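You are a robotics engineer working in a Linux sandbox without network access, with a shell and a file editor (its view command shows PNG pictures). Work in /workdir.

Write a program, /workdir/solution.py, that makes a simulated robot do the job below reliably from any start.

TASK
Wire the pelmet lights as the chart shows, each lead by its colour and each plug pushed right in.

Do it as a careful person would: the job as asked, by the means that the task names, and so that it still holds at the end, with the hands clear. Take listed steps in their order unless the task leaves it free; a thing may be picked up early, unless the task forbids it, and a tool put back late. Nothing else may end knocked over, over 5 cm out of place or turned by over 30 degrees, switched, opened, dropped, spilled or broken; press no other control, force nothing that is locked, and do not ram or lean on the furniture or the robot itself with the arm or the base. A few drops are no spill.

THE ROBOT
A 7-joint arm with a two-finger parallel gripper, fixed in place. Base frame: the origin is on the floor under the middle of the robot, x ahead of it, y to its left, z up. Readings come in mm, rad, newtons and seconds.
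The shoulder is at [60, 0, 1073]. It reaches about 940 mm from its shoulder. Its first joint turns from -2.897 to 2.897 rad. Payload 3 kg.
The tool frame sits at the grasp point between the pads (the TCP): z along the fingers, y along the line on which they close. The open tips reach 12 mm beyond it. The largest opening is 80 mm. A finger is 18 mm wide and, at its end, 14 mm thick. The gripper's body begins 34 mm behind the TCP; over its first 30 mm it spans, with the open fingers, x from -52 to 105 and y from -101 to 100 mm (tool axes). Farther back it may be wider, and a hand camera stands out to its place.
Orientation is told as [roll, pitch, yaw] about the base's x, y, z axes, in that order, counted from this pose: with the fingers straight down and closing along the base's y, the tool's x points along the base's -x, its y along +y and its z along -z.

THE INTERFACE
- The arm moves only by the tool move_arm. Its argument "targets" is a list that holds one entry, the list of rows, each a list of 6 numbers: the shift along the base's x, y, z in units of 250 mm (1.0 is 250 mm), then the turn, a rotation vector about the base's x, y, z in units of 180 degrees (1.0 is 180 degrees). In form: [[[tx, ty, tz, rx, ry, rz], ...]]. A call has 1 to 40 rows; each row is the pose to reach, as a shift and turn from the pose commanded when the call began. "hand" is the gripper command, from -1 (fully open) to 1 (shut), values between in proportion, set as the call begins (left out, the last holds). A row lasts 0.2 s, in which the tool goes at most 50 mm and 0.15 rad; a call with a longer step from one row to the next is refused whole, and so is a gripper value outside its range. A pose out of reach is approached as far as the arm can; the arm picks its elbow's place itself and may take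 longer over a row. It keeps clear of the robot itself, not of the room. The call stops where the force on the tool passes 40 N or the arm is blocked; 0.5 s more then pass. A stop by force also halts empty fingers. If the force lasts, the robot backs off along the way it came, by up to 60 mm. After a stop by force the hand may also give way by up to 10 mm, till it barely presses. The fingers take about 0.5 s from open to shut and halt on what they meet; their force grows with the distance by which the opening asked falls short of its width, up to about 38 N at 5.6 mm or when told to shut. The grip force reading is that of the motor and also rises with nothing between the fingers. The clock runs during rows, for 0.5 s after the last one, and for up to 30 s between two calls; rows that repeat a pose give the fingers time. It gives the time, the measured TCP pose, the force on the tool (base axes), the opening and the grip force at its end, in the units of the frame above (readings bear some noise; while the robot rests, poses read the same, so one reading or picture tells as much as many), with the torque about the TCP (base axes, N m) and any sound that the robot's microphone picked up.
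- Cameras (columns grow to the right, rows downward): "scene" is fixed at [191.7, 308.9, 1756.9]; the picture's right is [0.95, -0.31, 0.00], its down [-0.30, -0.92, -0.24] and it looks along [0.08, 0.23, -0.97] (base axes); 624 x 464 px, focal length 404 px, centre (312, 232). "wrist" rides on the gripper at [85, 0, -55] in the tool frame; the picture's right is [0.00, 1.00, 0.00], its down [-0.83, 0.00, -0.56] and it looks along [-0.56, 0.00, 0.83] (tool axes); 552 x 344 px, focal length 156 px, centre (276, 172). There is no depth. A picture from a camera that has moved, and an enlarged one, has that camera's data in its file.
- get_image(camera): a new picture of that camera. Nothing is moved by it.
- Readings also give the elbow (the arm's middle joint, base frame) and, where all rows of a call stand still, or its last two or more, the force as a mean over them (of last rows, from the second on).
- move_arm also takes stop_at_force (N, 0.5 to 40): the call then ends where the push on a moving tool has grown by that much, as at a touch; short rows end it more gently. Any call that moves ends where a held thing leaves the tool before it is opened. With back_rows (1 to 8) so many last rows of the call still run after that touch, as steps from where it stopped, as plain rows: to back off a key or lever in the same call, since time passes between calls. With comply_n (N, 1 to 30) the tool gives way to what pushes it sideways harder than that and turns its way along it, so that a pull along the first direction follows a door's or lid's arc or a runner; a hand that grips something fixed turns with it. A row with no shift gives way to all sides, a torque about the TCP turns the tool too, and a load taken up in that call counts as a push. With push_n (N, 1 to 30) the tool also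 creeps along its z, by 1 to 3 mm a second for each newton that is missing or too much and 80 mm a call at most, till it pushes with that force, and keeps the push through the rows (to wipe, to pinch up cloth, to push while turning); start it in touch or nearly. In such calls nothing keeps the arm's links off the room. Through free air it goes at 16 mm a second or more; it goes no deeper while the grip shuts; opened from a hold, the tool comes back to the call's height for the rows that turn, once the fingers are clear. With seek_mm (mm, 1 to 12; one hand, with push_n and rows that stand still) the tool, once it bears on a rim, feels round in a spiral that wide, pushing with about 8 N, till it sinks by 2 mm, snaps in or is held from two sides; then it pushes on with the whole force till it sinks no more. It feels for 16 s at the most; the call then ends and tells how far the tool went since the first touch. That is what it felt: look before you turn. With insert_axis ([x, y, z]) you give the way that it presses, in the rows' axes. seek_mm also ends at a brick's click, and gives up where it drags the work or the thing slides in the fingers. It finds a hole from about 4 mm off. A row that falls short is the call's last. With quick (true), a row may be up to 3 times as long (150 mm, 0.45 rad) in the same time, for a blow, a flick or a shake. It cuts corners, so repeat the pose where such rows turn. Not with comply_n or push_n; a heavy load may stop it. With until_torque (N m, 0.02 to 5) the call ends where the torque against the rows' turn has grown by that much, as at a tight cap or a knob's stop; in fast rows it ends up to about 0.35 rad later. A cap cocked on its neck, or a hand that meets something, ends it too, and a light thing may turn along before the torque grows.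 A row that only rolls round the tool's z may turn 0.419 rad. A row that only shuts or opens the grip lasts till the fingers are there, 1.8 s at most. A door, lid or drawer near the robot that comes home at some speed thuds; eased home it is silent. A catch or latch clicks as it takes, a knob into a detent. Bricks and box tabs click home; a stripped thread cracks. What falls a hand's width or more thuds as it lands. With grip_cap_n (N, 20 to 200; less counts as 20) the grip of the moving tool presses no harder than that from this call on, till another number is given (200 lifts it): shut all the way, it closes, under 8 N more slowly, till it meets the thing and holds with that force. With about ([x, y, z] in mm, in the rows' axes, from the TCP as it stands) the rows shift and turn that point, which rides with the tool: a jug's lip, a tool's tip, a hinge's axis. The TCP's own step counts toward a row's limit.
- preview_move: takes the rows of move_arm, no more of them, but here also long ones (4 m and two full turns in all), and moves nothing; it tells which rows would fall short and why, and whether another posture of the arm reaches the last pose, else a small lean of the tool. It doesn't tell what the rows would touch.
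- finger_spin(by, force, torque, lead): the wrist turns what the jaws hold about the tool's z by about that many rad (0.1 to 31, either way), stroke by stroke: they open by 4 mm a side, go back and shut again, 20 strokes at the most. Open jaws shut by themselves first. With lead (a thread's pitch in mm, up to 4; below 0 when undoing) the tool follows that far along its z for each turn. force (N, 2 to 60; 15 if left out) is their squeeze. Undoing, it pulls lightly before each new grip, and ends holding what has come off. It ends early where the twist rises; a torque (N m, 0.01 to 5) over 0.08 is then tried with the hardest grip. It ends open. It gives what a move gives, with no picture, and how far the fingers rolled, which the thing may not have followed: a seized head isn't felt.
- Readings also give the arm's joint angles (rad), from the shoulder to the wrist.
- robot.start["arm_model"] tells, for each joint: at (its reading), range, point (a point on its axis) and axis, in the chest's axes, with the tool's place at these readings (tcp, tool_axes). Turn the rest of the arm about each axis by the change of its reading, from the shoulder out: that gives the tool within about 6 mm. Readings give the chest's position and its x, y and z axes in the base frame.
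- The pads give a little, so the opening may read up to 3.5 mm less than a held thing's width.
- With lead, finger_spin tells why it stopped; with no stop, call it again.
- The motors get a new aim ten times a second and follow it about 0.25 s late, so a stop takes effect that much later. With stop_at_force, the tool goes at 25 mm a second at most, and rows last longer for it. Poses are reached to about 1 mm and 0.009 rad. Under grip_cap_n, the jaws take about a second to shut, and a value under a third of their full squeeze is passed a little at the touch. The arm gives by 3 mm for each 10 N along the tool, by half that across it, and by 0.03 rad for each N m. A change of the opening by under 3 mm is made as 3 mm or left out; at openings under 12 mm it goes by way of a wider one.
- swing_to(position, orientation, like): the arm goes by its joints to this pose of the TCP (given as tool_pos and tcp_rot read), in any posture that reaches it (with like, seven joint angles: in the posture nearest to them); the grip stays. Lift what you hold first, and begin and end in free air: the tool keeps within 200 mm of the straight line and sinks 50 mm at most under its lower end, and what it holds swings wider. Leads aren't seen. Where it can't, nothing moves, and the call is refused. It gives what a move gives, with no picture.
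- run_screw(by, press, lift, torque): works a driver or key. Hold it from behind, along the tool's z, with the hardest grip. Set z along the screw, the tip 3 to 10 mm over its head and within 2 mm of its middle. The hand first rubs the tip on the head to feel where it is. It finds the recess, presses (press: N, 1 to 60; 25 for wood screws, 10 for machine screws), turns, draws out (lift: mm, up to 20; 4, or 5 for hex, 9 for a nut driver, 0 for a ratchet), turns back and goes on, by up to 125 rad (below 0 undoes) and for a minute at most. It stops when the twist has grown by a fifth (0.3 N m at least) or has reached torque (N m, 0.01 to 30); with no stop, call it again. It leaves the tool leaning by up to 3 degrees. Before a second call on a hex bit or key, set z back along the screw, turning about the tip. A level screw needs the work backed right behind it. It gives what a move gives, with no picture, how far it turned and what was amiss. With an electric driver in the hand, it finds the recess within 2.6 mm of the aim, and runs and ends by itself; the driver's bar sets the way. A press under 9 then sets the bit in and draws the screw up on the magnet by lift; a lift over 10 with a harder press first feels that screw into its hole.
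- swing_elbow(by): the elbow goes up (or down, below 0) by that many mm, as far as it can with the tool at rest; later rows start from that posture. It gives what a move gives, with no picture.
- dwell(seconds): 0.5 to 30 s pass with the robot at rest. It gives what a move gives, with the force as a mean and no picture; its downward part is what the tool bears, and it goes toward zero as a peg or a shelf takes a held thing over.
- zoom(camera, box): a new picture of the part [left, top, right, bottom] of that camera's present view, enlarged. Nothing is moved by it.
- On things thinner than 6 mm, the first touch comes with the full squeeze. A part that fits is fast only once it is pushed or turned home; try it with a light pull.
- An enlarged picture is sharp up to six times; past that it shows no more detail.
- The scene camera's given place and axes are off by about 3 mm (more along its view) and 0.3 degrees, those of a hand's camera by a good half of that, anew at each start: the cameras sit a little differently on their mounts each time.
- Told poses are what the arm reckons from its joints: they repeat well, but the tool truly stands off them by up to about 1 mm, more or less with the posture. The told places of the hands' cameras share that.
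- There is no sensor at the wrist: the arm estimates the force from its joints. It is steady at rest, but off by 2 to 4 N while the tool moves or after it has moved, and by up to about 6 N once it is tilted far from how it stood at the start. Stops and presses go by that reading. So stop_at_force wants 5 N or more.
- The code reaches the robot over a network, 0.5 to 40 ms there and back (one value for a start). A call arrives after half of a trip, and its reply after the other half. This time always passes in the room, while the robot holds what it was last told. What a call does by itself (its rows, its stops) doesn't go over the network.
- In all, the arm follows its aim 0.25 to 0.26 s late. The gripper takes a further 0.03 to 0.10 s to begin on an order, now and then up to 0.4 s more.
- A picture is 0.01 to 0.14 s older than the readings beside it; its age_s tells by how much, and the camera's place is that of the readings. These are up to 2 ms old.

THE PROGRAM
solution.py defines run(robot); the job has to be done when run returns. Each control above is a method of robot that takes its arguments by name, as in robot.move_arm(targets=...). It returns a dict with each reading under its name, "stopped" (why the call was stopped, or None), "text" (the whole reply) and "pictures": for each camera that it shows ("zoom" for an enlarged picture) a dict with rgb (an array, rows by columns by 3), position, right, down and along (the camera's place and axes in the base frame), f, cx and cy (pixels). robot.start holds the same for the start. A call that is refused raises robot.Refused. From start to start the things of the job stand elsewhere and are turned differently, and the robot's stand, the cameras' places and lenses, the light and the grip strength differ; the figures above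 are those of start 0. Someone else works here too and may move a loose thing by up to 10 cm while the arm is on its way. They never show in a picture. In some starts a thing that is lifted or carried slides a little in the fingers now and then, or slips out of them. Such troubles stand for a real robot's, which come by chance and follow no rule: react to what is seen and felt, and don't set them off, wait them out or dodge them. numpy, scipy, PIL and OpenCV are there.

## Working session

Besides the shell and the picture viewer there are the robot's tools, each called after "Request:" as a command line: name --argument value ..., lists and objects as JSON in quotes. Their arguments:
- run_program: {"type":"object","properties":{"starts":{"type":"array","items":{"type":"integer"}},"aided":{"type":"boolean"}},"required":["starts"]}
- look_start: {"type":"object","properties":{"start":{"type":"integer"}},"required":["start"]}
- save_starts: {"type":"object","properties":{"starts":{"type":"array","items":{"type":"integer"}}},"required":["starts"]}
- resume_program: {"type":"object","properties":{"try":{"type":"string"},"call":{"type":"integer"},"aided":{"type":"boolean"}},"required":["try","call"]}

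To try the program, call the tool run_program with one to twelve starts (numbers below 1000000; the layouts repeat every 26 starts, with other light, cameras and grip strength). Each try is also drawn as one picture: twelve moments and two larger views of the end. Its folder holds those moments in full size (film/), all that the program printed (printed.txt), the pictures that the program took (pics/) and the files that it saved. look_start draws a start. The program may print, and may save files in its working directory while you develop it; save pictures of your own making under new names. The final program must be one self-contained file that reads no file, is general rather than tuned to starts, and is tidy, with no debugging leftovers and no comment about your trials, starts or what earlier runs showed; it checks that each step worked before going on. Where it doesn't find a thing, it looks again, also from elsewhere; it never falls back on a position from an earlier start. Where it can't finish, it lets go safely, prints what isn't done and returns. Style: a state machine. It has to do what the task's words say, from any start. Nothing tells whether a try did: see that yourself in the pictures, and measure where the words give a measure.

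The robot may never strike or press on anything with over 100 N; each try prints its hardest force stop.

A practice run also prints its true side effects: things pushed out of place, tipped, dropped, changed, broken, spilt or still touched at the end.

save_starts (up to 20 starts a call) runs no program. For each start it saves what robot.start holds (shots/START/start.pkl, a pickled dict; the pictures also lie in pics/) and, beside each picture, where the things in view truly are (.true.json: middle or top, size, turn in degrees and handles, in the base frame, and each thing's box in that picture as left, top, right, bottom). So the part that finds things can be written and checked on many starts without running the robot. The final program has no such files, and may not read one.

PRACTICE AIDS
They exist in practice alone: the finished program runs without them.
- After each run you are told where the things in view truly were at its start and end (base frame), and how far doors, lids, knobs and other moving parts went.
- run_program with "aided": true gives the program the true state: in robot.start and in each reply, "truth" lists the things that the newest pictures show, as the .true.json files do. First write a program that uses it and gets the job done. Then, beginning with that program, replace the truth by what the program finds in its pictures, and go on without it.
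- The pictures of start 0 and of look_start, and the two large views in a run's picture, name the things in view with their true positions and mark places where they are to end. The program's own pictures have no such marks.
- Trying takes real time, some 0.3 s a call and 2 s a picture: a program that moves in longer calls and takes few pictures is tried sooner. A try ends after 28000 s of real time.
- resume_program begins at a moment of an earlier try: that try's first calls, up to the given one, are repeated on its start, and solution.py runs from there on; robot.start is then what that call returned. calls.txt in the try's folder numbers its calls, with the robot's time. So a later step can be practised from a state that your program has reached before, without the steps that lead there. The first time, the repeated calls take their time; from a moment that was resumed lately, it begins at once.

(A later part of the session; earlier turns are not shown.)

```bash
cd /workdir && ls && wc -l src/*.py dev/log.py && cat src/p0_head.py src/p1_room.py src/p2_arm.py
```

```text
__pycache__
build.sh
dev
old
pics
runs
shots
solution.py
src
start0
  119 src/p0_head.py
  117 src/p1_room.py
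  172 src/p2_arm.py
   63 src/p3_view.py
  131 src/p4_board.py
  331 src/p5_table.py
  256 src/p6_plan.py
  222 src/p7_hands.py
  202 src/p8_job.py
   72 dev/log.py
 1685 total
"""Wire the pelmet lights as the chart shows.

A state machine finds the board, measures its sockets and reads the chart. It then surveys the table
again and again, and each time either plugs in one plug or lays a lead where its plug can be taken.

Lengths are in mm, angles in rad. Once the board is found, everything is in the board's frame: the
origin lies on the table under the middle of the sockets' faces, x runs along the board (to the right
as one faces it), y into it, z up.
"""
from contextlib import suppress
from copy import copy
from dataclasses import dataclass, replace
from functools import cached_property, partial
from itertools import islice

import cv2
import numpy as np
from scipy.optimize import least_squares, minimize
from scipy.spatial.transform import Rotation

rad = np.radians
X, Y, Z = np.eye(3)
COLOURS = ("black", "red", "blue", "yellow")

# The board as it is built. Its place and each socket are measured before use.
BENCH_HEIGHT = 740.0
MODULES = ((-343, -277), (-250, -130), (-99, 99), (152, 218), (277, 343))
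SOCKET_NAMES = ("SINK", "OUT", "IN", "1", "2", "3", "HOB", "SHELF")
SOCKETS = np.array([[x, 0.0, 50.0] for x in (-310, -160, -69, -23, 23, 69, 185, 310)])
LAMPS = (-310, 185, 310)
CHART_FOOT, CHART_TOP = np.array([0.0, 72, 140]), np.array([0.0, 228, 405])

# A plug, along its axis from the middle of its body: shoulder, pin tip, end of the strain relief.
SHOULDER, PIN_TIP, RELIEF_END = 14.0, 24.0, -24.0
PLUG_HALF_WIDTH = 7.0
CABLE_LENGTH, CABLE_WIDTH = 555.0, 3.0
LEAD_LENGTH = CABLE_LENGTH - 2 * RELIEF_END

# The grip for plugging in: the hand leans back from the pin, so that it passes over the modules' top
# edge while its camera, which trails behind, still clears the table.
LEAN = rad(25)
GRIP_BEHIND_MIDDLE, GRIP_ABOVE_AXIS = 5.0, 6.6
FACING = np.pi / 2


class Trouble(Exception):
    """A step did not work; the state machine recovers and goes on."""


# ---------------------------------------------------------------------------------------- geometry

def wrap(angle):
    return (angle + np.pi) % (2 * np.pi) - np.pi


def unit(v):
    return v / np.linalg.norm(v, axis=-1, keepdims=True)


def towards(angle):
    """Level unit vector(s) of a heading."""
    return np.stack([np.cos(angle), np.sin(angle), np.zeros_like(angle)], -1)


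def grid(*axes):
    """All combinations of the given values, one to a row."""
    return np.stack(np.meshgrid(*axes, indexing="ij"), -1).reshape(-1, len(axes)).astype(float)


class Frame:
    """An upright frame, told in the robot's base frame."""

    def __init__(self, origin=(0, 0, 0), yaw=0.0):
        self.origin, self.yaw = np.array(origin, float), float(yaw)
        self.axes = Rotation.from_euler("z", yaw).as_matrix()

    def to_base(self, points):
        return self.origin + points @ self.axes.T

    def from_base(self, points):
        return (np.asarray(points, float) - self.origin) @ self.axes

    def moved(self, shift, turn):
        return Frame(self.to_base(np.asarray(shift, float)), self.yaw + turn)


FINGERS_DOWN = np.diag([-1.0, 1.0, -1.0])


@dataclass(frozen=True, eq=False)
class Pose:
    """The hand's pose. It faces along `heading` with the camera behind it, leans back by `lean`
    and is rolled about the heading by `roll`."""
    at: np.ndarray
    heading: float
    lean: float = 0.0
    roll: float = 0.0

    @cached_property
    def axes(self):
        return Rotation.from_euler("ZXY", [self.heading, self.roll, -self.lean]).as_matrix() @ FINGERS_DOWN

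    @staticmethod
    def from_axes(at, axes):
        heading, roll, pitch = Rotation.from_matrix(axes @ FINGERS_DOWN).as_euler("ZXY")
        return Pose(at, heading, -pitch, roll)

    def shifted(self, by):
        return replace(self, at=self.at + by)

    def at_height(self, z):
        return replace(self, at=np.r_[self.at[:2], z])

    def line_to(self, other, step, turn):
        """Poses from here (left out) to `other`, at most `step` and `turn` apart."""
        a, b = (np.r_[p.at, p.heading, p.lean, p.roll] for p in (self, other))
        n = int(np.ceil(max(np.linalg.norm((b - a)[:3]) / step, np.linalg.norm((b - a)[3:]) / turn) - 1e-6))
        return [Pose(v[:3], *v[3:]) for v in np.linspace(a, b, n + 1)[1:]]


# ------------------------------------------------------------------------- what the arm could hit

def block_edges(bottom, top, spacing=6.0):
    """Points along the edges of a block, given by four corners of each of two opposite faces."""
    bottom, top = np.array(bottom, float), np.array(top, float)
    pairs = [*zip(bottom, top), *zip(bottom, np.roll(bottom, 1, 0)), *zip(top, np.roll(top, 1, 0))]
    return np.vstack([np.linspace(a, b, 2 + int(np.linalg.norm(b - a) / spacing)) for a, b in pairs])


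def slab(x0, x1, y0, y1, z):
    return [(x0, y0, z), (x1, y0, z), (x1, y1, z), (x0, y1, z)]


def hand_body():
    """The gripper's body, the box on its front and the camera behind it (tool frame)."""
    camera = [(96, -48), (111, -69), (89, -84), (74, -62)]
    return np.vstack([
        block_edges(slab(-14, 14, -101, 100, -35), slab(-21, 21, -103, 102, -45)),
        block_edges(slab(-21, 21, -103, 102, -45), slab(-26, 26, -103, 102, -95), 10),
        block_edges(slab(-21, 21, 30, 102, -95), slab(-21, 21, 30, 102, -126), 12),
        block_edges(slab(-52, -28, -17, 17, -44), slab(-52, -28, -17, 17, -86)),
        block_edges([(x, -14, z) for x, z in camera], [(x, 14, z) for x, z in camera])])


HAND_BODY = hand_body()
FINGER = np.vstack([block_edges(slab(-9.5, 9.5, 0, 14, 12.5), slab(-9.5, 9.5, 0, 15, -8)),
                    block_edges(slab(-9.5, 9.5, 0, 15, -8), slab(-11, 11, 5, 27, -35))])


def fingertip_height(lean):
    """The TCP's height when the fingertips touch the table."""
    return 12 * np.cos(lean) + 9 * abs(np.sin(lean))


class Room:
    """The board, the chart, the neighbouring workplace and the plugs that are in, as boxes."""

    def __init__(self):
        self.boxes = [(x0, 0, 30, x1, 40, 104) for x0, x1 in MODULES]
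        self.boxes += [(x - 32, 21, 104, x + 32, 40, 167) for x in LAMPS]
        self.boxes += [(-397, 36, 0, 397, 300, 167), (-390, 15, 0, -345, 40, 28), (345, 15, 0, 390, 40, 28)]
        steps = np.linspace(CHART_FOOT, CHART_TOP, 7)
        self.boxes += [(-220, a[1] - 12, 0, 220, 300, b[2] + 10) for a, b in zip(steps, steps[1:])]
        self.boxes += [(455, -330, 0, 1000, 300, 200)]
        self.plugs_in = {}

    def distance(self, points):
        """How far each point is from the nearest box (below 0 inside one), up to 120."""
        plugs = [(x - 8, -42, z - 9, x + 8, 0, z + 9) for x, _, z in SOCKETS[list(self.plugs_in)]]
        boxes = np.array(self.boxes + plugs)
        boxes = boxes[np.all((boxes[:, :3] < points.max(0) + 120) & (boxes[:, 3:] > points.min(0) - 120), 1)]
        x, y, z = (np.maximum(boxes[:, i, None] - points[:, i], points[:, i] - boxes[:, i + 3, None]) for i in range(3))
        outside = np.sqrt(np.maximum(x, 0) ** 2 + np.maximum(y, 0) ** 2 + np.maximum(z, 0) ** 2)
        return (outside + np.minimum(np.maximum(np.maximum(x, y), z), 0)).min(0, initial=120)

    def hand_clearance(self, pose, opening):
        finger = FINGER + opening / 2 * Y
        points = pose.at + np.vstack([HAND_BODY, finger, finger * [1, -1, 1]]) @ pose.axes.T
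        return min(self.distance(points).min(), points[:len(HAND_BODY), 2].min())


class Kinematics:
    """The arm's joints, from the model that the robot gives (base frame)."""

    def __init__(self, start):
        model, chest = start["arm_model"], np.array(start["chest position"])
        self.rest, self.limits = np.array(model["at"]), np.array(model["range"])
        self.points, self.joint_axes = chest + model["point"], unit(np.array(model["axis"]))
        self.tcp, self.tool_axes = chest + model["tcp"], np.array(model["tool_axes"]).T
        self.shoulder = self.points[0]

    def forward(self, joints):
        """The TCP, the tool's axes, and a point and the axis of each joint."""
        turns = Rotation.from_rotvec(self.joint_axes * (joints - self.rest)[:, None]).as_matrix()
        turn, shift, points, axes = np.eye(3), np.zeros(3), [], []
        for point, axis, step in zip(self.points, self.joint_axes, turns):
            points.append(turn @ point + shift)
            axes.append(turn @ axis)
            shift, turn = shift + turn @ (point - step @ point), turn @ step
        return turn @ self.tcp + shift, turn @ self.tool_axes, np.array(points), np.array(axes)

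    def bearing(self, at):
        return np.arctan2(*(at - self.shoulder)[1::-1])

    def wrist_turn(self, at, heading):
        """The heading as seen from the shoulder, counted within the range of the last joint."""
        middle = -self.limits[6].mean()
        return middle + wrap(heading - self.bearing(at) - middle)

    def solve(self, at, axes):
        """Joint angles for a pose, elbow up and clear of the joints' ends; None if there are none."""
        heading = Pose.from_axes(at, axes).heading
        joints = np.array([self.bearing(at), 0.4, 0, 2.0, 0, 0.8, -self.wrist_turn(at, heading)])
        low, high = self.limits[:, 0] + 0.08, self.limits[:, 1] - 0.08
        low[3] = 0.75
        for n in range(22):
            tcp, tool, points, joint_axes = self.forward(joints)
            error = np.r_[(at - tcp) / 300, Rotation.from_matrix(axes @ tool.T).as_rotvec()]
            if n > 7 and np.linalg.norm(error) < 0.003:
                return joints
            jacobian = np.vstack([np.cross(joint_axes, tcp - points).T / 300, joint_axes.T])
            inverse = jacobian.T @ np.linalg.inv(jacobian @ jacobian.T + 1e-3 * np.eye(6))
            elbow_up = -joints * [0, 0, 0.6, 0, 0.05, 0, 0] * (n < 7)
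            step = inverse @ error + elbow_up - inverse @ (jacobian @ elbow_up)
            joints = np.clip(joints + step / max(1, np.abs(step).max() / 0.5), low, high)
        return None

    def link_balls(self, joints):
        """Middles and radii of balls that cover the wrist and the forearm."""
        tcp, tool, points, axes = self.forward(joints)
        wrist, elbow = points[5], points[3]
        middles = [tcp - d * tool[:, 2] for d in (135, 190, 250)]
        middles += [wrist + d * axes[5] for d in (-70, 0, 70)]
        middles += [wrist + t * (elbow - wrist) for t in (0.25, 0.5, 0.75)]
        return np.array(middles), np.array([50, 52, 55, 62, 62, 62, 95, 80, 70])


# ------------------------------------------------------------------------------------------ the arm

FREE_AIR = 195.0


def tool_in_base(reading):
    axes = Rotation.from_euler("xyz", reading["tcp_rot"]).as_matrix() @ FINGERS_DOWN
    return np.array(reading["tool_pos"]), axes


class Arm:
    """Moves the hand to poses in the working frame, by ways that keep clear of the room."""

    def __init__(self, robot):
        self.robot, self.kinematics, self.room = robot, Kinematics(robot.start), Room()
        self.frame = Frame()
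        self.camera_errors = {"wrist": np.zeros(6), "scene": np.zeros(6)}
        self.reading = robot.start
        self.opening = robot.start["opening"]
        self.aim = tool_in_base(self.reading)

    def _to_pose(self, at, axes):
        return self.unwound(Pose.from_axes(self.frame.from_base(at), self.frame.axes.T @ axes))

    def _to_base(self, pose):
        return self.frame.to_base(pose.at), self.frame.axes @ pose.axes

    @property
    def pose(self):
        """The pose last commanded."""
        return self._to_pose(*self.aim)

    @property
    def measured(self):
        return self._to_pose(*tool_in_base(self.reading))

    def unwound(self, pose):
        """The same pose, its heading counted so that a straight way to it stays in the wrist's range."""
        at = self.frame.to_base(pose.at)
        turn = self.kinematics.wrist_turn(at, pose.heading + self.frame.yaw)
        return replace(pose, heading=self.kinematics.bearing(at) + turn - self.frame.yaw)

    def posture(self, pose):
        """Joint angles that reach the pose with the links clear of the room, or None."""
        joints = self.kinematics.solve(*self._to_base(pose))
        if joints is None:
            return None
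        middles, radii = self.kinematics.link_balls(joints)
        return joints if (self.room.distance(self.frame.from_base(middles)) - radii).min() > 8 else None

    def fits(self, pose, opening, margin=4.0):
        return self.room.hand_clearance(pose, opening) > margin and self.posture(pose) is not None

    def way_is_clear(self, poses, opening, margin=3.0):
        poses = [self.unwound(p) for p in poses]
        legs = list(zip(poses, poses[1:]))
        margin = min(margin, self.room.hand_clearance(poses[0], opening) - 1)
        return (all(self.room.hand_clearance(p, opening) > margin for a, b in legs for p in a.line_to(b, 12, 0.1))
                and all(self.posture(p) is not None for a, b in legs for p in a.line_to(b, 70, 0.45)))

    def way_to(self, goal, opening, start=None, height=110.0):
        """Waypoints to the goal: up, away from the board as far as the turn needs, across, and down."""
        start = start or self.pose
        over = [p.at_height(max(p.at[2], min(height, 85))) for p in (start, goal)]
        if not (self.fits(goal, opening, 3) and self.way_is_clear([start, over[0]], opening)
                and self.way_is_clear([goal, over[1]], opening)):
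            return None
        for back, up in ((0, 0), (60, 0), (120, 0), (150, 70), (190, 0), (190, 150)):
            for lean in (1, 0.5, 0):
                ends = [Pose(np.r_[p.at[0], np.clip(p.at[1], -200 if lean == 0 else -999, -back),
                                   max(p.at[2], height + up)], p.heading, lean * p.lean, lean * p.roll) for p in over]
                if self.way_is_clear([over[0], *ends, over[1]], opening):
                    return [over[0], *ends, over[1], goal]
        return None

    def _call(self, rows, opening=None, **options):
        if opening is not None:
            self.opening, options["hand"] = opening, 1 - opening / 40
        self.reading = self.robot.move_arm(targets=[[[float(v) for v in row] for row in rows]], **options)
        return self.reading["stopped"]

    def move(self, *poses, step=40.0, turn=0.13, **options):
        """Go through the poses in straight lines. Gives the reason if the robot stopped early."""
        corners = [self.pose] + [self.unwound(p) for p in poses]
        path = [self._to_base(p) for a, b in zip(corners, corners[1:]) for p in a.line_to(b, step, turn)]
        path.append(self._to_base(corners[-1]))
        for first in range(0, len(path), 40):
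            part, (at, axes) = path[first:first + 40], self.aim
            rows = [np.r_[(p - at) / 250, Rotation.from_matrix(a @ axes.T).as_rotvec() / np.pi] for p, a in part]
            stopped = self._call(rows, **options)
            options.pop("opening", None)
            self.aim = part[-1]
            short = np.linalg.norm(self.aim[0] - self.reading["tool_pos"]) > 12
            if stopped or short:
                self.settle()
                return stopped or "the arm fell short"
        return None

    def go(self, *poses, **options):
        stopped = self.move(*poses, **options)
        if stopped:
            raise Trouble(stopped)

    def glide(self, *poses, **options):
        """As `go`. Passing a stretched pose, the shoulder or the wrist can flip over, which leaves the
        joints little room; so in free air the hand goes in short legs, and the posture is set right."""
        corners, leg = [self.pose] + [self.unwound(p) for p in poses], []
        for pose in [p for a, b in zip(corners, corners[1:]) for p in a.line_to(b, 210, 1.0)]:
            leg.append(pose)
            if pose.at[2] > FREE_AIR:
                self.go(*leg, **options)
                leg = []
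                usual = self.posture(pose)
                if usual is not None and np.abs(usual - self.reading["joint angles"]).max() > 1.1:
                    log("SWING", pose, self.reading["joint angles"], usual)
                    self.swing(pose)
        if leg or "opening" in options:
            self.go(*leg, **options)

    def visit(self, goal, height=110.0, **options):
        """Go to the goal by a clear way. False if there is none."""
        way = self.way_to(goal, max(self.reading["opening"], options.get("opening", 0)), height=height)
        if way:
            self.glide(*way, **options)
        return bool(way)

    def travel(self, goal, **options):
        if not self.visit(goal, **options):
            raise Trouble("there is no clear way for the hand")

    def feel(self, goal, force, step=2.0):
        """Go slowly towards the goal. True if something was touched on the way."""
        return self.move(goal, step=step, stop_at_force=force) is not None

    def swing(self, pose):
        """Go to the pose by the joints, into the usual posture. For free air only."""
        (at, axes), joints = self._to_base(pose), self.posture(pose)
        if joints is None:
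            raise Trouble("the pose is out of reach")
        turn = Rotation.from_matrix(axes @ FINGERS_DOWN).as_euler("xyz")
        with suppress(self.robot.Refused):
            self.reading = self.robot.swing_to(position=at.tolist(), orientation=turn.tolist(), like=joints.tolist())
            self.settle()

    def settle(self):
        """Take the measured pose as the commanded one."""
        self.aim = tool_in_base(self.reading)

    def set_opening(self, opening):
        """Gives the opening that the fingers came to."""
        self._call(np.zeros((3, 6)), opening)
        return self.reading["opening"]

    def look(self, at=None, camera="wrist"):
        """A new picture, enlarged to the points `at` if they are given."""
        if at is None:
            picture = self.robot.get_image(camera=camera)["pictures"][camera]
        else:
            picture = self.robot.zoom(camera=camera, box=self.camera(camera).box_around(at))["pictures"]["zoom"]
        return View(picture, self.frame).corrected(self.camera_errors[camera])

    def camera(self, name="wrist"):
        """The camera's first picture, with the camera placed where it is now."""
        picture = dict(self.robot.start["pictures"][name])
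        if name == "wrist":
            (first_at, first_axes), (at, axes) = tool_in_base(self.robot.start), tool_in_base(self.reading)
            turn = axes @ first_axes.T
            picture.update({key: turn @ picture[key] for key in ("right", "down", "along")},
                           position=at + turn @ (picture["position"] - first_at))
        return View(picture, self.frame)
```

```bash
cd /workdir && cat src/p6_plan.py
```

```text
# ----------------------------------------------------------------------------------------- planning

HOVER = 70.0
STIFF_LENGTH = 66.0  # held this near its plug, a cable carries the plug without sagging much
TIP = np.array([GRIP_BEHIND_MIDDLE + PIN_TIP, 0, -GRIP_ABOVE_AXIS]) @ Pose(0, 0.0, LEAN).axes


@dataclass(frozen=True, eq=False)
class Grip:
    """A place to take hold of a lead: on the plug itself, or on the cable `slack` behind its middle.

    The hand faces the way the plug points, or with `reverse` the other way, and is turned from that
    by `twist`. The fingers turn the lead by that much as they shut.
    """
    colour: str
    pose: Pose
    opening: float
    twist: float
    reverse: bool
    plug: Plug = None
    slack: float = 0.0

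    @property
    def to_plug(self):
        return self.pose.heading + np.pi * self.reverse

    @property
    def way_out(self):
        """The first shift after the fingers have shut, which brings the plug out from under the modules."""
        reach = self.pose.at[1] + (min(self.slack, STIFF_LENGTH) + PIN_TIP) * max(np.sin(self.to_plug), 0)
        return np.array([0, -np.clip(reach + 30, 0, 90), 8])


@dataclass(frozen=True, eq=False)
class Plan:
    """A grip, the waypoints that lift and then carry the lead, and the socket, if it goes into one."""
    grip: Grip
    lift: list
    carry: list
    socket: int = None


def plug_grip(plug, twist=0.0, lean=LEAN, reverse=False):
    """`lean` is counted against the plug: where its pin dips, the hand stands more upright."""
    heading, pitch = plug.heading + twist + np.pi * reverse, -plug.pitch if reverse else plug.pitch
    offset = np.array([-GRIP_BEHIND_MIDDLE * lean / LEAN, 0, GRIP_ABOVE_AXIS if lean else 4.5])
    pose = Pose(plug.at + Rotation.from_euler("ZY", [heading, -pitch]).apply(offset), heading, min(lean + pitch, rad(29)))
    pose = pose.at_height(max(pose.at[2], fingertip_height(pose.lean) - 1.1))
    return Grip(plug.colour, pose, 24 + 28 * abs(np.sin(twist)), twist, reverse, plug)


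def cable_grip(colour, place, twist, lean, reverse):
    """`place` is a row of a course."""
    heading = place[3] + np.pi + twist + np.pi * reverse
    at = np.r_[place[:2], fingertip_height(lean)]
    opening = 12 + (4.5 + 18 * abs(np.sin(twist))) / np.cos(twist)
    return Grip(colour, Pose(at, heading, lean), opening, twist, reverse, slack=place[4])


def socket_pose(hole, gap, lean=LEAN, roll=0.0, tip=TIP):
    """The hand's pose with the pin's tip `gap` before the hole; `tip` is told in the tool's axes."""
    pose = Pose(np.zeros(3), FACING, lean, roll)
    return pose.shifted(hole - gap * Y - pose.axes @ tip)


def socket_roll(arm, k):
    """The least roll with which the hand reaches the socket, or None."""
    for roll in rad([0, 7, -7, 14, -14, 20, -20, 26, -26]):
        poses = [socket_pose(SOCKETS[k] + up * Z, gap, LEAN, roll) for gap, up in ((-20, 0), (-10, 0), (14, 0), (14, 50))]
        if arm.posture(poses[0]) is not None and all(arm.fits(pose, 26, 0) for pose in poses[1:]):
            return roll
    return None


def aloft(at, height):
    """A pose for carrying. The higher it is, the more the hand leans back, which the arm's reach asks for."""
    return Pose(np.r_[at[:2], height], FACING, np.interp(height, [220, 600], [LEAN, rad(62)]))


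def arc(spot, end, hang):
    """Points by which a lead that hangs over the spot is laid out from there, the hand going to `end`."""
    line = end - spot
    level, share = np.linalg.norm(line[:2]), np.linspace(0, 1, 6)[1:-1, None]
    angle, radius = share * np.arctan2(level, line[2]), 0.93 * hang * (1 - share) + np.linalg.norm(line) * share
    return spot + radius * (np.sin(angle) * line * [1, 1, 0] / level + np.cos(angle) * Z)


def stroke(points, width):
    """The part of the map under a line through the points."""
    line = np.round(points[:, :2] - MAP_CORNER[:2]).astype(np.int32)
    return cv2.polylines(np.zeros(MAP.shape[:2], np.uint8), [line], False, 1, width) > 0


class Planner:
    """Weighs the ways to take hold of a lead in a survey, and where to bring it.

    A lead that is dragged knots with the others. So it is lifted clear of the table, and its free plug
    is set down on a bare spot, before the held plug goes to its socket.
    """

    def __init__(self, arm, survey, tried):
        self.arm, self.survey, self.tried = arm, survey, tried
        self.leads = np.any([survey.maps[colour] for colour in COLOURS], 0)

    # Where to take hold

    def _used(self, at, heading):
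        """How often the hand was near these poses already, to no good."""
        return sum((np.linalg.norm((at - p.at)[..., :2], axis=-1) < 20) * (0.6 + 0.4 * np.cos(heading - p.heading) ** 8)
                   for p in self.tried)

    def _grip_cost(self, grip, room):
        """0 where the fingers have ample room, above 1 where they would meet something."""
        wide = grip.opening / 2 + 15
        zone = patches(grip.pose.at[None], np.array([grip.pose.heading]),
                       np.linspace(-10, 10, 8) + 8 * np.sin(grip.pose.lean), np.linspace(-wide, wide, 25))
        nearness = on_map(1 - np.minimum(room / 5, 1), zone)
        return nearness.max() + 20 * np.mean(nearness == 1) + self._used(grip.pose.at, grip.pose.heading)

    def _workable(self, grip):
        arm = self.arm
        return arm.fits(grip.pose, grip.opening, 5) and arm.way_to(grip.pose, grip.opening) is not None

    def _plug_grips(self, plug, twists, leans, ways):
        room = distance_to(self.leads & ~self.survey.outline(plug, 3) & ~stroke(self.survey.trace(plug)[:3], 10))
        grips = [plug_grip(plug, twist, lean, reverse) for twist in twists for lean in leans for reverse in ways]
        return [(self._grip_cost(grip, room) + abs(grip.twist), grip) for grip in grips]

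    def grip_to_plug_in(self, plug, limit):
        """The cost of the best grip from which the plug can be plugged in, and that grip; or None."""
        grips = self._plug_grips(plug, rad([0, 12, -12, 24, -24, 33, -33]), [LEAN], [False])
        return next((g for g in sorted(grips, key=lambda g: g[0]) if g[0] < limit and self._workable(g[1])), None)

    def grips_to_move(self, colour, plug, course):
        """Grips near a loose end that the hand can make, the best first."""
        leans = rad([0, 25, -25])
        grips = self._plug_grips(plug, rad([0, 18, -18, 35, -35]), leans, [False, True]) if plug else []
        for n in np.flatnonzero(on_map(widened(self.survey.maps[colour], 1), course))[1::2]:
            room = distance_to(self.leads & ~stroke(course[max(n - 6, 0):n + 7], 11))
            for twist, lean, reverse in grid(rad([0, 20, -20, 38, -38, 55, -55]), leans, [0, 1]):
                grip = cable_grip(colour, course[n], twist, lean, bool(reverse))
                effort = 0.3 + grip.slack / 150 + 0.4 * (grip.slack > STIFF_LENGTH) + twist ** 2 + 0.2 * abs(lean)
                inwards = np.sin(grip.to_plug) > np.sin(grip.to_plug - twist) + 0.1
                grips.append((effort + 0.3 * inwards + self._grip_cost(grip, room), grip))
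        return ((cost, grip) for cost, grip in sorted(grips, key=lambda g: g[0]) if self._workable(grip))

    # Where to set a plug down

    def _spots(self, lying, plugs, headings, costs, doubt):
        """The numbers of the spots from which a plug could be taken well, the best first.

        `lying` maps what is in the way, and the plug may come to lie about `doubt` from its spot.
        """
        near = 1 - np.minimum(distance_to(lying) / 25, 1)
        along, across = np.linspace(-20 - 2 * doubt, 20 + doubt, 9), np.linspace(-28 - doubt / 2, 28 + doubt / 2, 7)
        crowd = on_map(near, patches(plugs, headings, along, across))
        rim = on_map(self.survey.edge_distance, plugs) - 45 - doubt
        costs = costs + crowd.max(1) + 4 * crowd.mean(1) + np.clip(-rim / 15, 0, None) + self._used(plugs, headings)
        costs += np.clip(-np.sin(headings) - 0.3, 0, None)
        for n in np.argsort(costs)[:min(np.isfinite(costs).sum(), 1500)]:
            poses = [plug_grip(Plug("", plugs[n], headings[n] + off)).pose for off in rad([0, -12, 12])]
            if all(self.arm.room.hand_clearance(pose.shifted(doubt / 2 * Y), 30) > 15 for pose in poses) and all(
                    self.arm.posture(pose.shifted(up * Z)) is not None for pose in poses for up in (0, HOVER)):
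                yield n

    # Whole plans

    def _lift(self, grip):
        """Waypoints that peel the lead off the table, as far as a plug of it that is in allows; or None."""
        seated, start = self.survey.seated(grip.colour), grip.pose.shifted(grip.way_out)
        middle = MAP[self.survey.maps[grip.colour]].mean(0)
        height = max(LEAD_LENGTH - grip.slack, grip.slack) + 35
        if seated:
            middle, height = np.array([0.65 * seated[0].at[0] + 0.35 * middle[0], -170]), 380 - 0.6 * grip.slack
        for share in (1, 0.7, 0.4):
            over = np.array([share * np.clip(middle[0], -300, 300), np.clip(middle[1], -200, -150)])
            way = self.arm.way_to(aloft(over, min(height, 280)), 15, start=start, height=75)
            if way and self.arm.way_is_clear([way[-1], aloft(over, height)], 15):
                return [*way, aloft(over, height)]
        return None

    def plan_to_plug_in(self, grip, sockets):
        """The plan that brings the plug before one of the sockets, or None."""
        lift = self._lift(grip)
        for k in sorted(sockets, key=lambda k: -abs(SOCKETS[k, 0])):
            if lift is None or socket_roll(self.arm, k) is None:
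                continue
            end = aloft(SOCKETS[k] - 90 * Y, 140)
            if self.survey.seated(grip.colour):
                return Plan(grip, lift, [end], k)
            plugs = grid(np.arange(-380, 401, 20), np.arange(-260, -109, 15), [7])
            line = plugs - end.at
            taut = np.linalg.norm(line, axis=1) / LEAD_LENGTH
            costs = np.where((taut > 0.6) & (taut < 0.88), 4 * np.abs(taut - 0.8), np.inf)
            spots = self._spots(self.survey.others(grip.colour), plugs, np.arctan2(line[:, 1], line[:, 0]), costs, 35)
            for n in islice(spots, 12):
                points = [np.r_[plugs[n, :2], lift[-1].at[2]], *arc(plugs[n], end.at, LEAD_LENGTH)]
                carry = [*(aloft(point, point[2]) for point in points), end]
                if self.arm.way_is_clear([lift[-1], *carry], 15):
                    log("spot", plugs[n], taut[n])
                    return Plan(grip, lift, carry, k)
        return None

    def plan_to_move(self, colour, plug, course, on_top):
        """The plan that lays the lead so that one of its plugs is easy to take, or None."""
        grips = islice(self.grips_to_move(colour, plug, course), 5)
        return next(filter(None, (self._plan_to_lay(grip, on_top) for _, grip in grips)), None)

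    def _plan_to_lay(self, grip, on_top):
        """A free lead that lies on top and is held near its plug is only shifted. Of any other free lead
        the longer end is laid out, and of a lead that is plugged in the loose end.
        """
        seated = self.survey.seated(grip.colour)
        shift = on_top and not seated and grip.slack <= STIFF_LENGTH
        far_end = not shift and not seated and grip.slack < LEAD_LENGTH / 2
        hang = LEAD_LENGTH - grip.slack if far_end else grip.slack
        lift = [] if shift else self._lift(grip)
        if lift is None:
            return None
        spots = grid(np.arange(-380, 401, 20), np.arange(-270, -89, 20), [7], rad(np.arange(0, 360, 15)))
        plugs, headings = spots[:, :3], spots[:, 3]
        hands = plugs - (0.92 if far_end else 1) * hang * towards(headings)
        costs = np.where((on_map(self.survey.edge_distance, hands) > 20 + 40 * far_end) & (hands[:, 1] < -70), 0, np.inf)
        if far_end:
            costs += np.clip(-190 - (hands + plugs)[:, 1] / 2, 0, None) / 50
        if shift:
            turn = np.abs(wrap(headings - grip.to_plug + grip.twist))
            costs += 0.5 * turn + np.linalg.norm(hands - grip.pose.at, axis=1) / 200
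        for plug in seated:
            line = hands - plug.point(-100)
            taut = np.linalg.norm(line, axis=1) / (LEAD_LENGTH - grip.slack - 100)
            bend = np.abs(wrap(headings - np.arctan2(line[:, 1], line[:, 0])))
            costs += np.where(taut < 0.9, 1.5 * (1 - taut) + bend, np.inf)
        doubt = 0 if hang <= STIFF_LENGTH else 35
        for n in islice(self._spots(self.survey.others(grip.colour), plugs, headings, costs, doubt), 12):
            for lean in (grip.pose.lean, 0.0)[:1 + (grip.slack > 0)]:
                heading = headings[n] + np.pi * (grip.reverse != far_end)
                end = Pose(np.r_[hands[n, :2], fingertip_height(lean) + 1.5], heading, lean)
                carry = self._way_down(lift[-1] if lift else grip.pose.shifted(grip.way_out), plugs[n], end, hang)
                if carry:
                    log("spot", plugs[n], np.degrees(headings[n]), "hang", hang, "shift", shift)
                    return Plan(grip, lift, carry)
        return None

    def _way_down(self, start, spot, end, hang):
        """Waypoints that set the plug on the spot and the hand at `end`, drawing the cable straight; or None."""
        if hang <= STIFF_LENGTH:
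            down = [end.shifted(14 * Z + 0.3 * (spot - end.at) * [1, 1, 0]), end]
        else:
            points = [spot + (hang + 30) * Z, *arc(spot, end.at, hang)]
            down = [aloft(p, p[2]) if p[2] > 300 else replace(end, at=p + 15 * Z) for p in points] + [end]
        way = self.arm.way_to(down[0], 15, start=start, height=75)
        if way and self.arm.way_is_clear([*down, end.shifted(HOVER * Z)], 26):
            return way + down[1:]
        return None
```

```bash
cd /workdir && cat src/p7_hands.py
```

```text
# ------------------------------------------------------------------------------------ the handwork

STANDOFF = 11.0
HOME = SHOULDER - PIN_TIP
FINGERS_AT_FACE = 14.5  # how deep a well held plug's tip would be as the fingertips reach the module
SNAG_FORCE = 15.0


def held_plug(views):
    """How the plug sits in the fingers, from pictures told in the axes of a well held plug, from the TCP.

    Its front upper edge, its rear lower edge and the gap between the pads show against the white
    module in one picture or another.
    """
    middle = np.array([GRIP_BEHIND_MIDDLE, 0, -GRIP_ABOVE_AXIS])
    across, outwards = np.arange(-10, 10, 0.1), np.arange(0, 18, 0.1)

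    def white_behind(end):
        sheet = plane(middle + end * (SHOULDER - ROUNDING) * X - 10 * Y, Y, end * Z, 20, 18, 0.1)
        shade = np.max([view.sample(blurred(view.rgb.min(2), 1) + 1, sheet) for view in views], 0)
        return (shade > 0.5 * np.percentile(shade, 90)) | (shade == 0)

    def edge(white, at, half_width):
        shows = np.convolve(white[:, np.abs(across - at) < half_width].mean(1) > 0.5, np.ones(10), "valid") == 10
        if not shows.any():
            raise Trouble("the plug does not show in the fingers")
        return outwards[shows.argmax()]

    front, rear = white_behind(1), white_behind(-1)
    above = edge(front, 0, 3.5)
    side = across[front[(outwards > above - 1) & (outwards < above + 3)].mean(0) > 0.4][[0, -1]].mean()
    below = min(edge(rear, side + off, 0.4) for off in (-4.2, 4.2))
    pitch = np.arcsin(np.clip(((above + below) / 2 - PLUG_HALF_WIDTH) / (SHOULDER - ROUNDING), -0.5, 0.5))
    return Plug("", middle + [0, side, (above - below) / 2], 0.0, pitch)


class Hands:
    """Takes hold of leads, lays them down and plugs them in, checking each step."""

    def __init__(self, arm):
        self.arm = arm

    def take(self, grip):
        self.arm.travel(grip.pose.shifted(HOVER * Z), opening=grip.opening)
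        if grip.slack:
            self._take_cable(grip)
        else:
            self._take_plug(grip)

    def _take_plug(self, grip):
        """Look from two heights, for the plug may have been moved or stand tilted; then shut on it."""
        arm, plug, sights = self.arm, grip.plug, []
        for first_look in (True, False):
            view = arm.look(plug.surroundings(36))
            masks = lead_masks(view.rgb)
            sights.append((view, masks[grip.colour]))
            plug, match = lying_plug(sights, plug)
            turned, sure = right_way_round(plug, view, masks)
            log("hover", plug, match, sure)
            truth_near(arm, plug)
            if match < 0.5 or (first_look and turned is not plug and sure > 0.6):
                raise Trouble(f"the {grip.colour} plug is not where it was seen")
            pose = self._pose_to_take(plug, grip)
            arm.go(pose.shifted(25 * Z))
        self._shut_at(pose, pose, 11.5, 14.8)

    def _pose_to_take(self, plug, grip):
        """The planned grip on the plug as it now lies, turned or set upright a little if the arm needs that."""
        for turn, upright in sorted(rad(grid([0, -6, 6, -12, 12], [0, 3, 6])), key=np.linalg.norm):
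            lean = grip.pose.lean - upright * np.sign(grip.pose.lean)
            pose = plug_grip(plug, grip.twist + turn, lean, grip.reverse).pose
            if abs(grip.twist + turn) < rad(40) and self.arm.way_is_clear(
                    [self.arm.pose, pose.shifted(25 * Z), pose], grip.opening, 1):
                return pose
        raise Trouble(f"the {grip.colour} plug lies out of reach")

    def _take_cable(self, grip):
        """Look from both sides, for the cable may have been moved or lie raised; then shut on it."""
        arm, pose = self.arm, grip.pose
        spot, sideways = np.r_[pose.at[:2], 0], towards(pose.heading + FACING - grip.twist)
        cut = plane(spot - 25 * sideways - 15 * Z, sideways, Z, 50, 80, 0.5)
        shows, hover = np.ones(cut.shape[:2], np.uint8), arm.pose
        for side in (32, -32):
            stands = [hover.shifted(share * side * sideways) for share in (1, 0.6, 0.3)]
            arm.go(next((p for p in stands if arm.way_is_clear([hover, p], grip.opening)), hover))
            view = arm.look(spot + grid([-36, 36], [-36, 36], [0, 30]))
            shows &= view.sample(lead_masks(view.rgb)[grip.colour].astype(np.float32), cut) > 0.5
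        count, labels = cv2.connectedComponents(shows)
        places = [cut[labels == n].mean(0) for n in range(1, count) if (labels == n).sum() > 40]
        places = [place for place in places if place[2] > -6]
        if not places:
            raise Trouble(f"the {grip.colour} lead is not where it was seen")
        place = min(places, key=lambda place: np.linalg.norm((place - spot) * [1, 1, 0.5]))
        raised = place[2] > 12
        pose = replace(pose, at=np.r_[place[:2], pose.at[2] + raised * (place[2] - 9)])
        log("cable off by", place - spot, len(places))
        if not arm.way_is_clear([arm.pose, pose.at_height(hover.at[2]), pose], grip.opening, 1):
            raise Trouble(f"the {grip.colour} lead lies too near the board")
        arm.go(pose.at_height(hover.at[2]), pose.shifted(18 * Z))
        self._shut_at(pose, pose if raised else pose.shifted(-5 * Z), 0.8, 7)

    def _shut_at(self, pose, lowest, thinnest, thickest):
        arm = self.arm
        arm.feel(lowest, 7, 3)
        if arm.measured.at[2] > pose.at[2] + 3.2:
            raise Trouble("a finger came down on something")
        width = arm.set_opening(0)
        log("shut", width, arm.measured.at[2] - pose.at[2])
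        if not thinnest < width < thickest:
            raise Trouble(f"the fingers shut to {width:.0f} mm, which is not what they were to hold")

    def carry(self, plan):
        arm = self.arm
        arm.glide(arm.pose.shifted(plan.grip.way_out), *plan.lift, stop_at_force=SNAG_FORCE)
        if plan.socket is None:
            arm.glide(*plan.carry[:-1], step=25)
            arm.feel(plan.carry[-1], 8, 4)
        else:
            arm.glide(*plan.carry, step=25)

    def put_down(self):
        """Lay what the hand holds on the table before the board; a hanging lead is laid out lengthwise."""
        arm = self.arm
        x, y, z = arm.pose.at
        if z > 420:
            end = np.array([x - 420 * np.sign(x + 0.01), -150, 120])
            arm.glide(*[aloft(p, p[2]) for p in (*arc(np.array([x, -170, 7]), end, z), end)], stop_at_force=SNAG_FORCE)
        end = Pose(np.r_[np.clip(arm.pose.at[0], -330, 330), -125, fingertip_height(LEAN) + 3], FACING, LEAN)
        arm.travel(end.shifted(15 * Z), height=75, stop_at_force=SNAG_FORCE)
        arm.feel(end, 8, 4)

    def let_go(self):
        """Open the fingers and draw them straight back."""
        arm = self.arm
        arm.set_opening(max(24, arm.reading["opening"]))
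        pose = arm.pose
        back = -pose.axes[:, 2] if pose.lean > 0 and pose.at[2] > 40 else Z
        arm.go(pose.shifted(35 * back), step=12)

    def withdraw(self):
        """Get away from the table and the board, into free air and the usual posture."""
        arm = self.arm
        x, y, z = arm.pose.at
        arm.move(arm.pose.at_height(max(z, 70)), replace(arm.pose, at=np.array([x, min(y, -130), max(z, 170)])), step=25)
        arm.swing(aloft(np.array([np.clip(x, -150, 150), -190]), 300))

    def shake_off(self):
        """A cable can ride on a finger's sloping inner side; it slides off as the open hand tips each way."""
        level = Pose(np.array([np.clip(self.arm.pose.at[0], -100, 100), -180, 125]), FACING)
        for roll in rad([0, 42, -42, 0]):
            self.arm.visit(replace(level, roll=roll), opening=80)

    def _sight(self, k, roll):
        """Look at the held plug from above the hole and from below it, where the hole shows too.

        Gives the hole, the plug's tip in the tool's axes, and the plug's pitch.
        """
        arm, level, views = self.arm, Pose(0, 0.0, LEAN).axes, []
        for up in (11, -13):
            arm.go(socket_pose(SOCKETS[k] + up * Z, STANDOFF, LEAN, roll), step=10)
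            at, axes = arm.measured.at, arm.measured.axes @ level.T
            view = arm.look(at + grid([0], [-20, 20], [-22, 14]) @ axes.T)
            views.append(view.told_in(at, axes))
        truth(arm, axes)
        hole, plug = find_hole(view, SOCKETS[k], 4, 6.0), held_plug(views)
        log("held", plug, "tip", plug.point(PIN_TIP), "hole", hole if hole is None else hole - SOCKETS[k])
        return SOCKETS[k] if hole is None else hole, plug.point(PIN_TIP) @ level, plug.pitch

    def plug_in(self, k):
        """Push the held plug in till it snaps; if it won't, try a little higher, lower and tilted.

        Gives whether it is known to be home, which it is not if the fingers came up against the module.
        """
        arm, roll = self.arm, socket_roll(self.arm, k)
        arm.travel(socket_pose(SOCKETS[k] + 11 * Z, STANDOFF, LEAN, roll), step=22)
        for up, tilt in ((0, 0), (0, -3), (2, 0), (-2, 3)):
            if arm.reading["opening"] < 11:
                raise Trouble("the plug has slipped")
            hole, tip, pitch = self._sight(k, roll)
            leans = np.linspace(np.clip(LEAN - pitch + rad(tilt), rad(13), rad(37)), LEAN, 7)
            lean = next((v for v in leans if arm.fits(socket_pose(hole, HOME, v, roll, tip), 26, 0)), LEAN)
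            if abs(lean + pitch - LEAN) > rad(9):
                raise Trouble("the plug sits askew in the fingers")
            arm.go(socket_pose(hole + up * Z, STANDOFF - 3, lean, roll, tip), step=8)
            snapped, fingers_touch = self._press(hole, tip)
            if snapped or fingers_touch:
                return not fingers_touch
            arm.go(arm.pose.shifted(-20 * Y), step=5)
        raise Trouble("the plug does not snap in")

    def _press(self, hole, tip):
        """Push straight on, and once the pin is in the hole, again and harder.

        Gives whether the plug snapped in, and whether the fingers came up against the module.
        """
        arm, snapped = self.arm, False
        for force in (22, 34):
            arm.feel(arm.pose.shifted(36 * Y), force, 1.5)
            snapped |= "snap" in arm.reading["text"]
            depth = (arm.measured.at + arm.measured.axes @ tip - hole)[1]
            log("pressed", force, snapped, arm.measured.at + arm.measured.axes @ tip - hole, np.degrees(arm.measured.lean))
            if depth < 2 and not snapped:
                break
        return snapped, depth > FINGERS_AT_FACE

    def press_home(self, k, gap):
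        """Take a plug that stands in its socket, `gap` short of home, and push it on. Gives whether it is home.

        Unless it snaps, it is tried with a light pull, and if it comes out it is plugged in anew.
        """
        arm, roll = self.arm, socket_roll(self.arm, k)
        pose = socket_pose(SOCKETS[k], HOME + gap + 1, LEAN, roll)
        arm.travel(pose.shifted(-35 * pose.axes[:, 2]), opening=26)
        self._shut_at(pose, pose, 11.5, 14.8)
        snapped, fingers_touch = self._press(SOCKETS[k], TIP)
        if not snapped:
            if not arm.feel(arm.pose.shifted(-24 * Y), 13, 1.0):
                log("came out")
                return self.plug_in(k)
            _, fingers_touch = self._press(SOCKETS[k], TIP)
        return not fingers_touch
```

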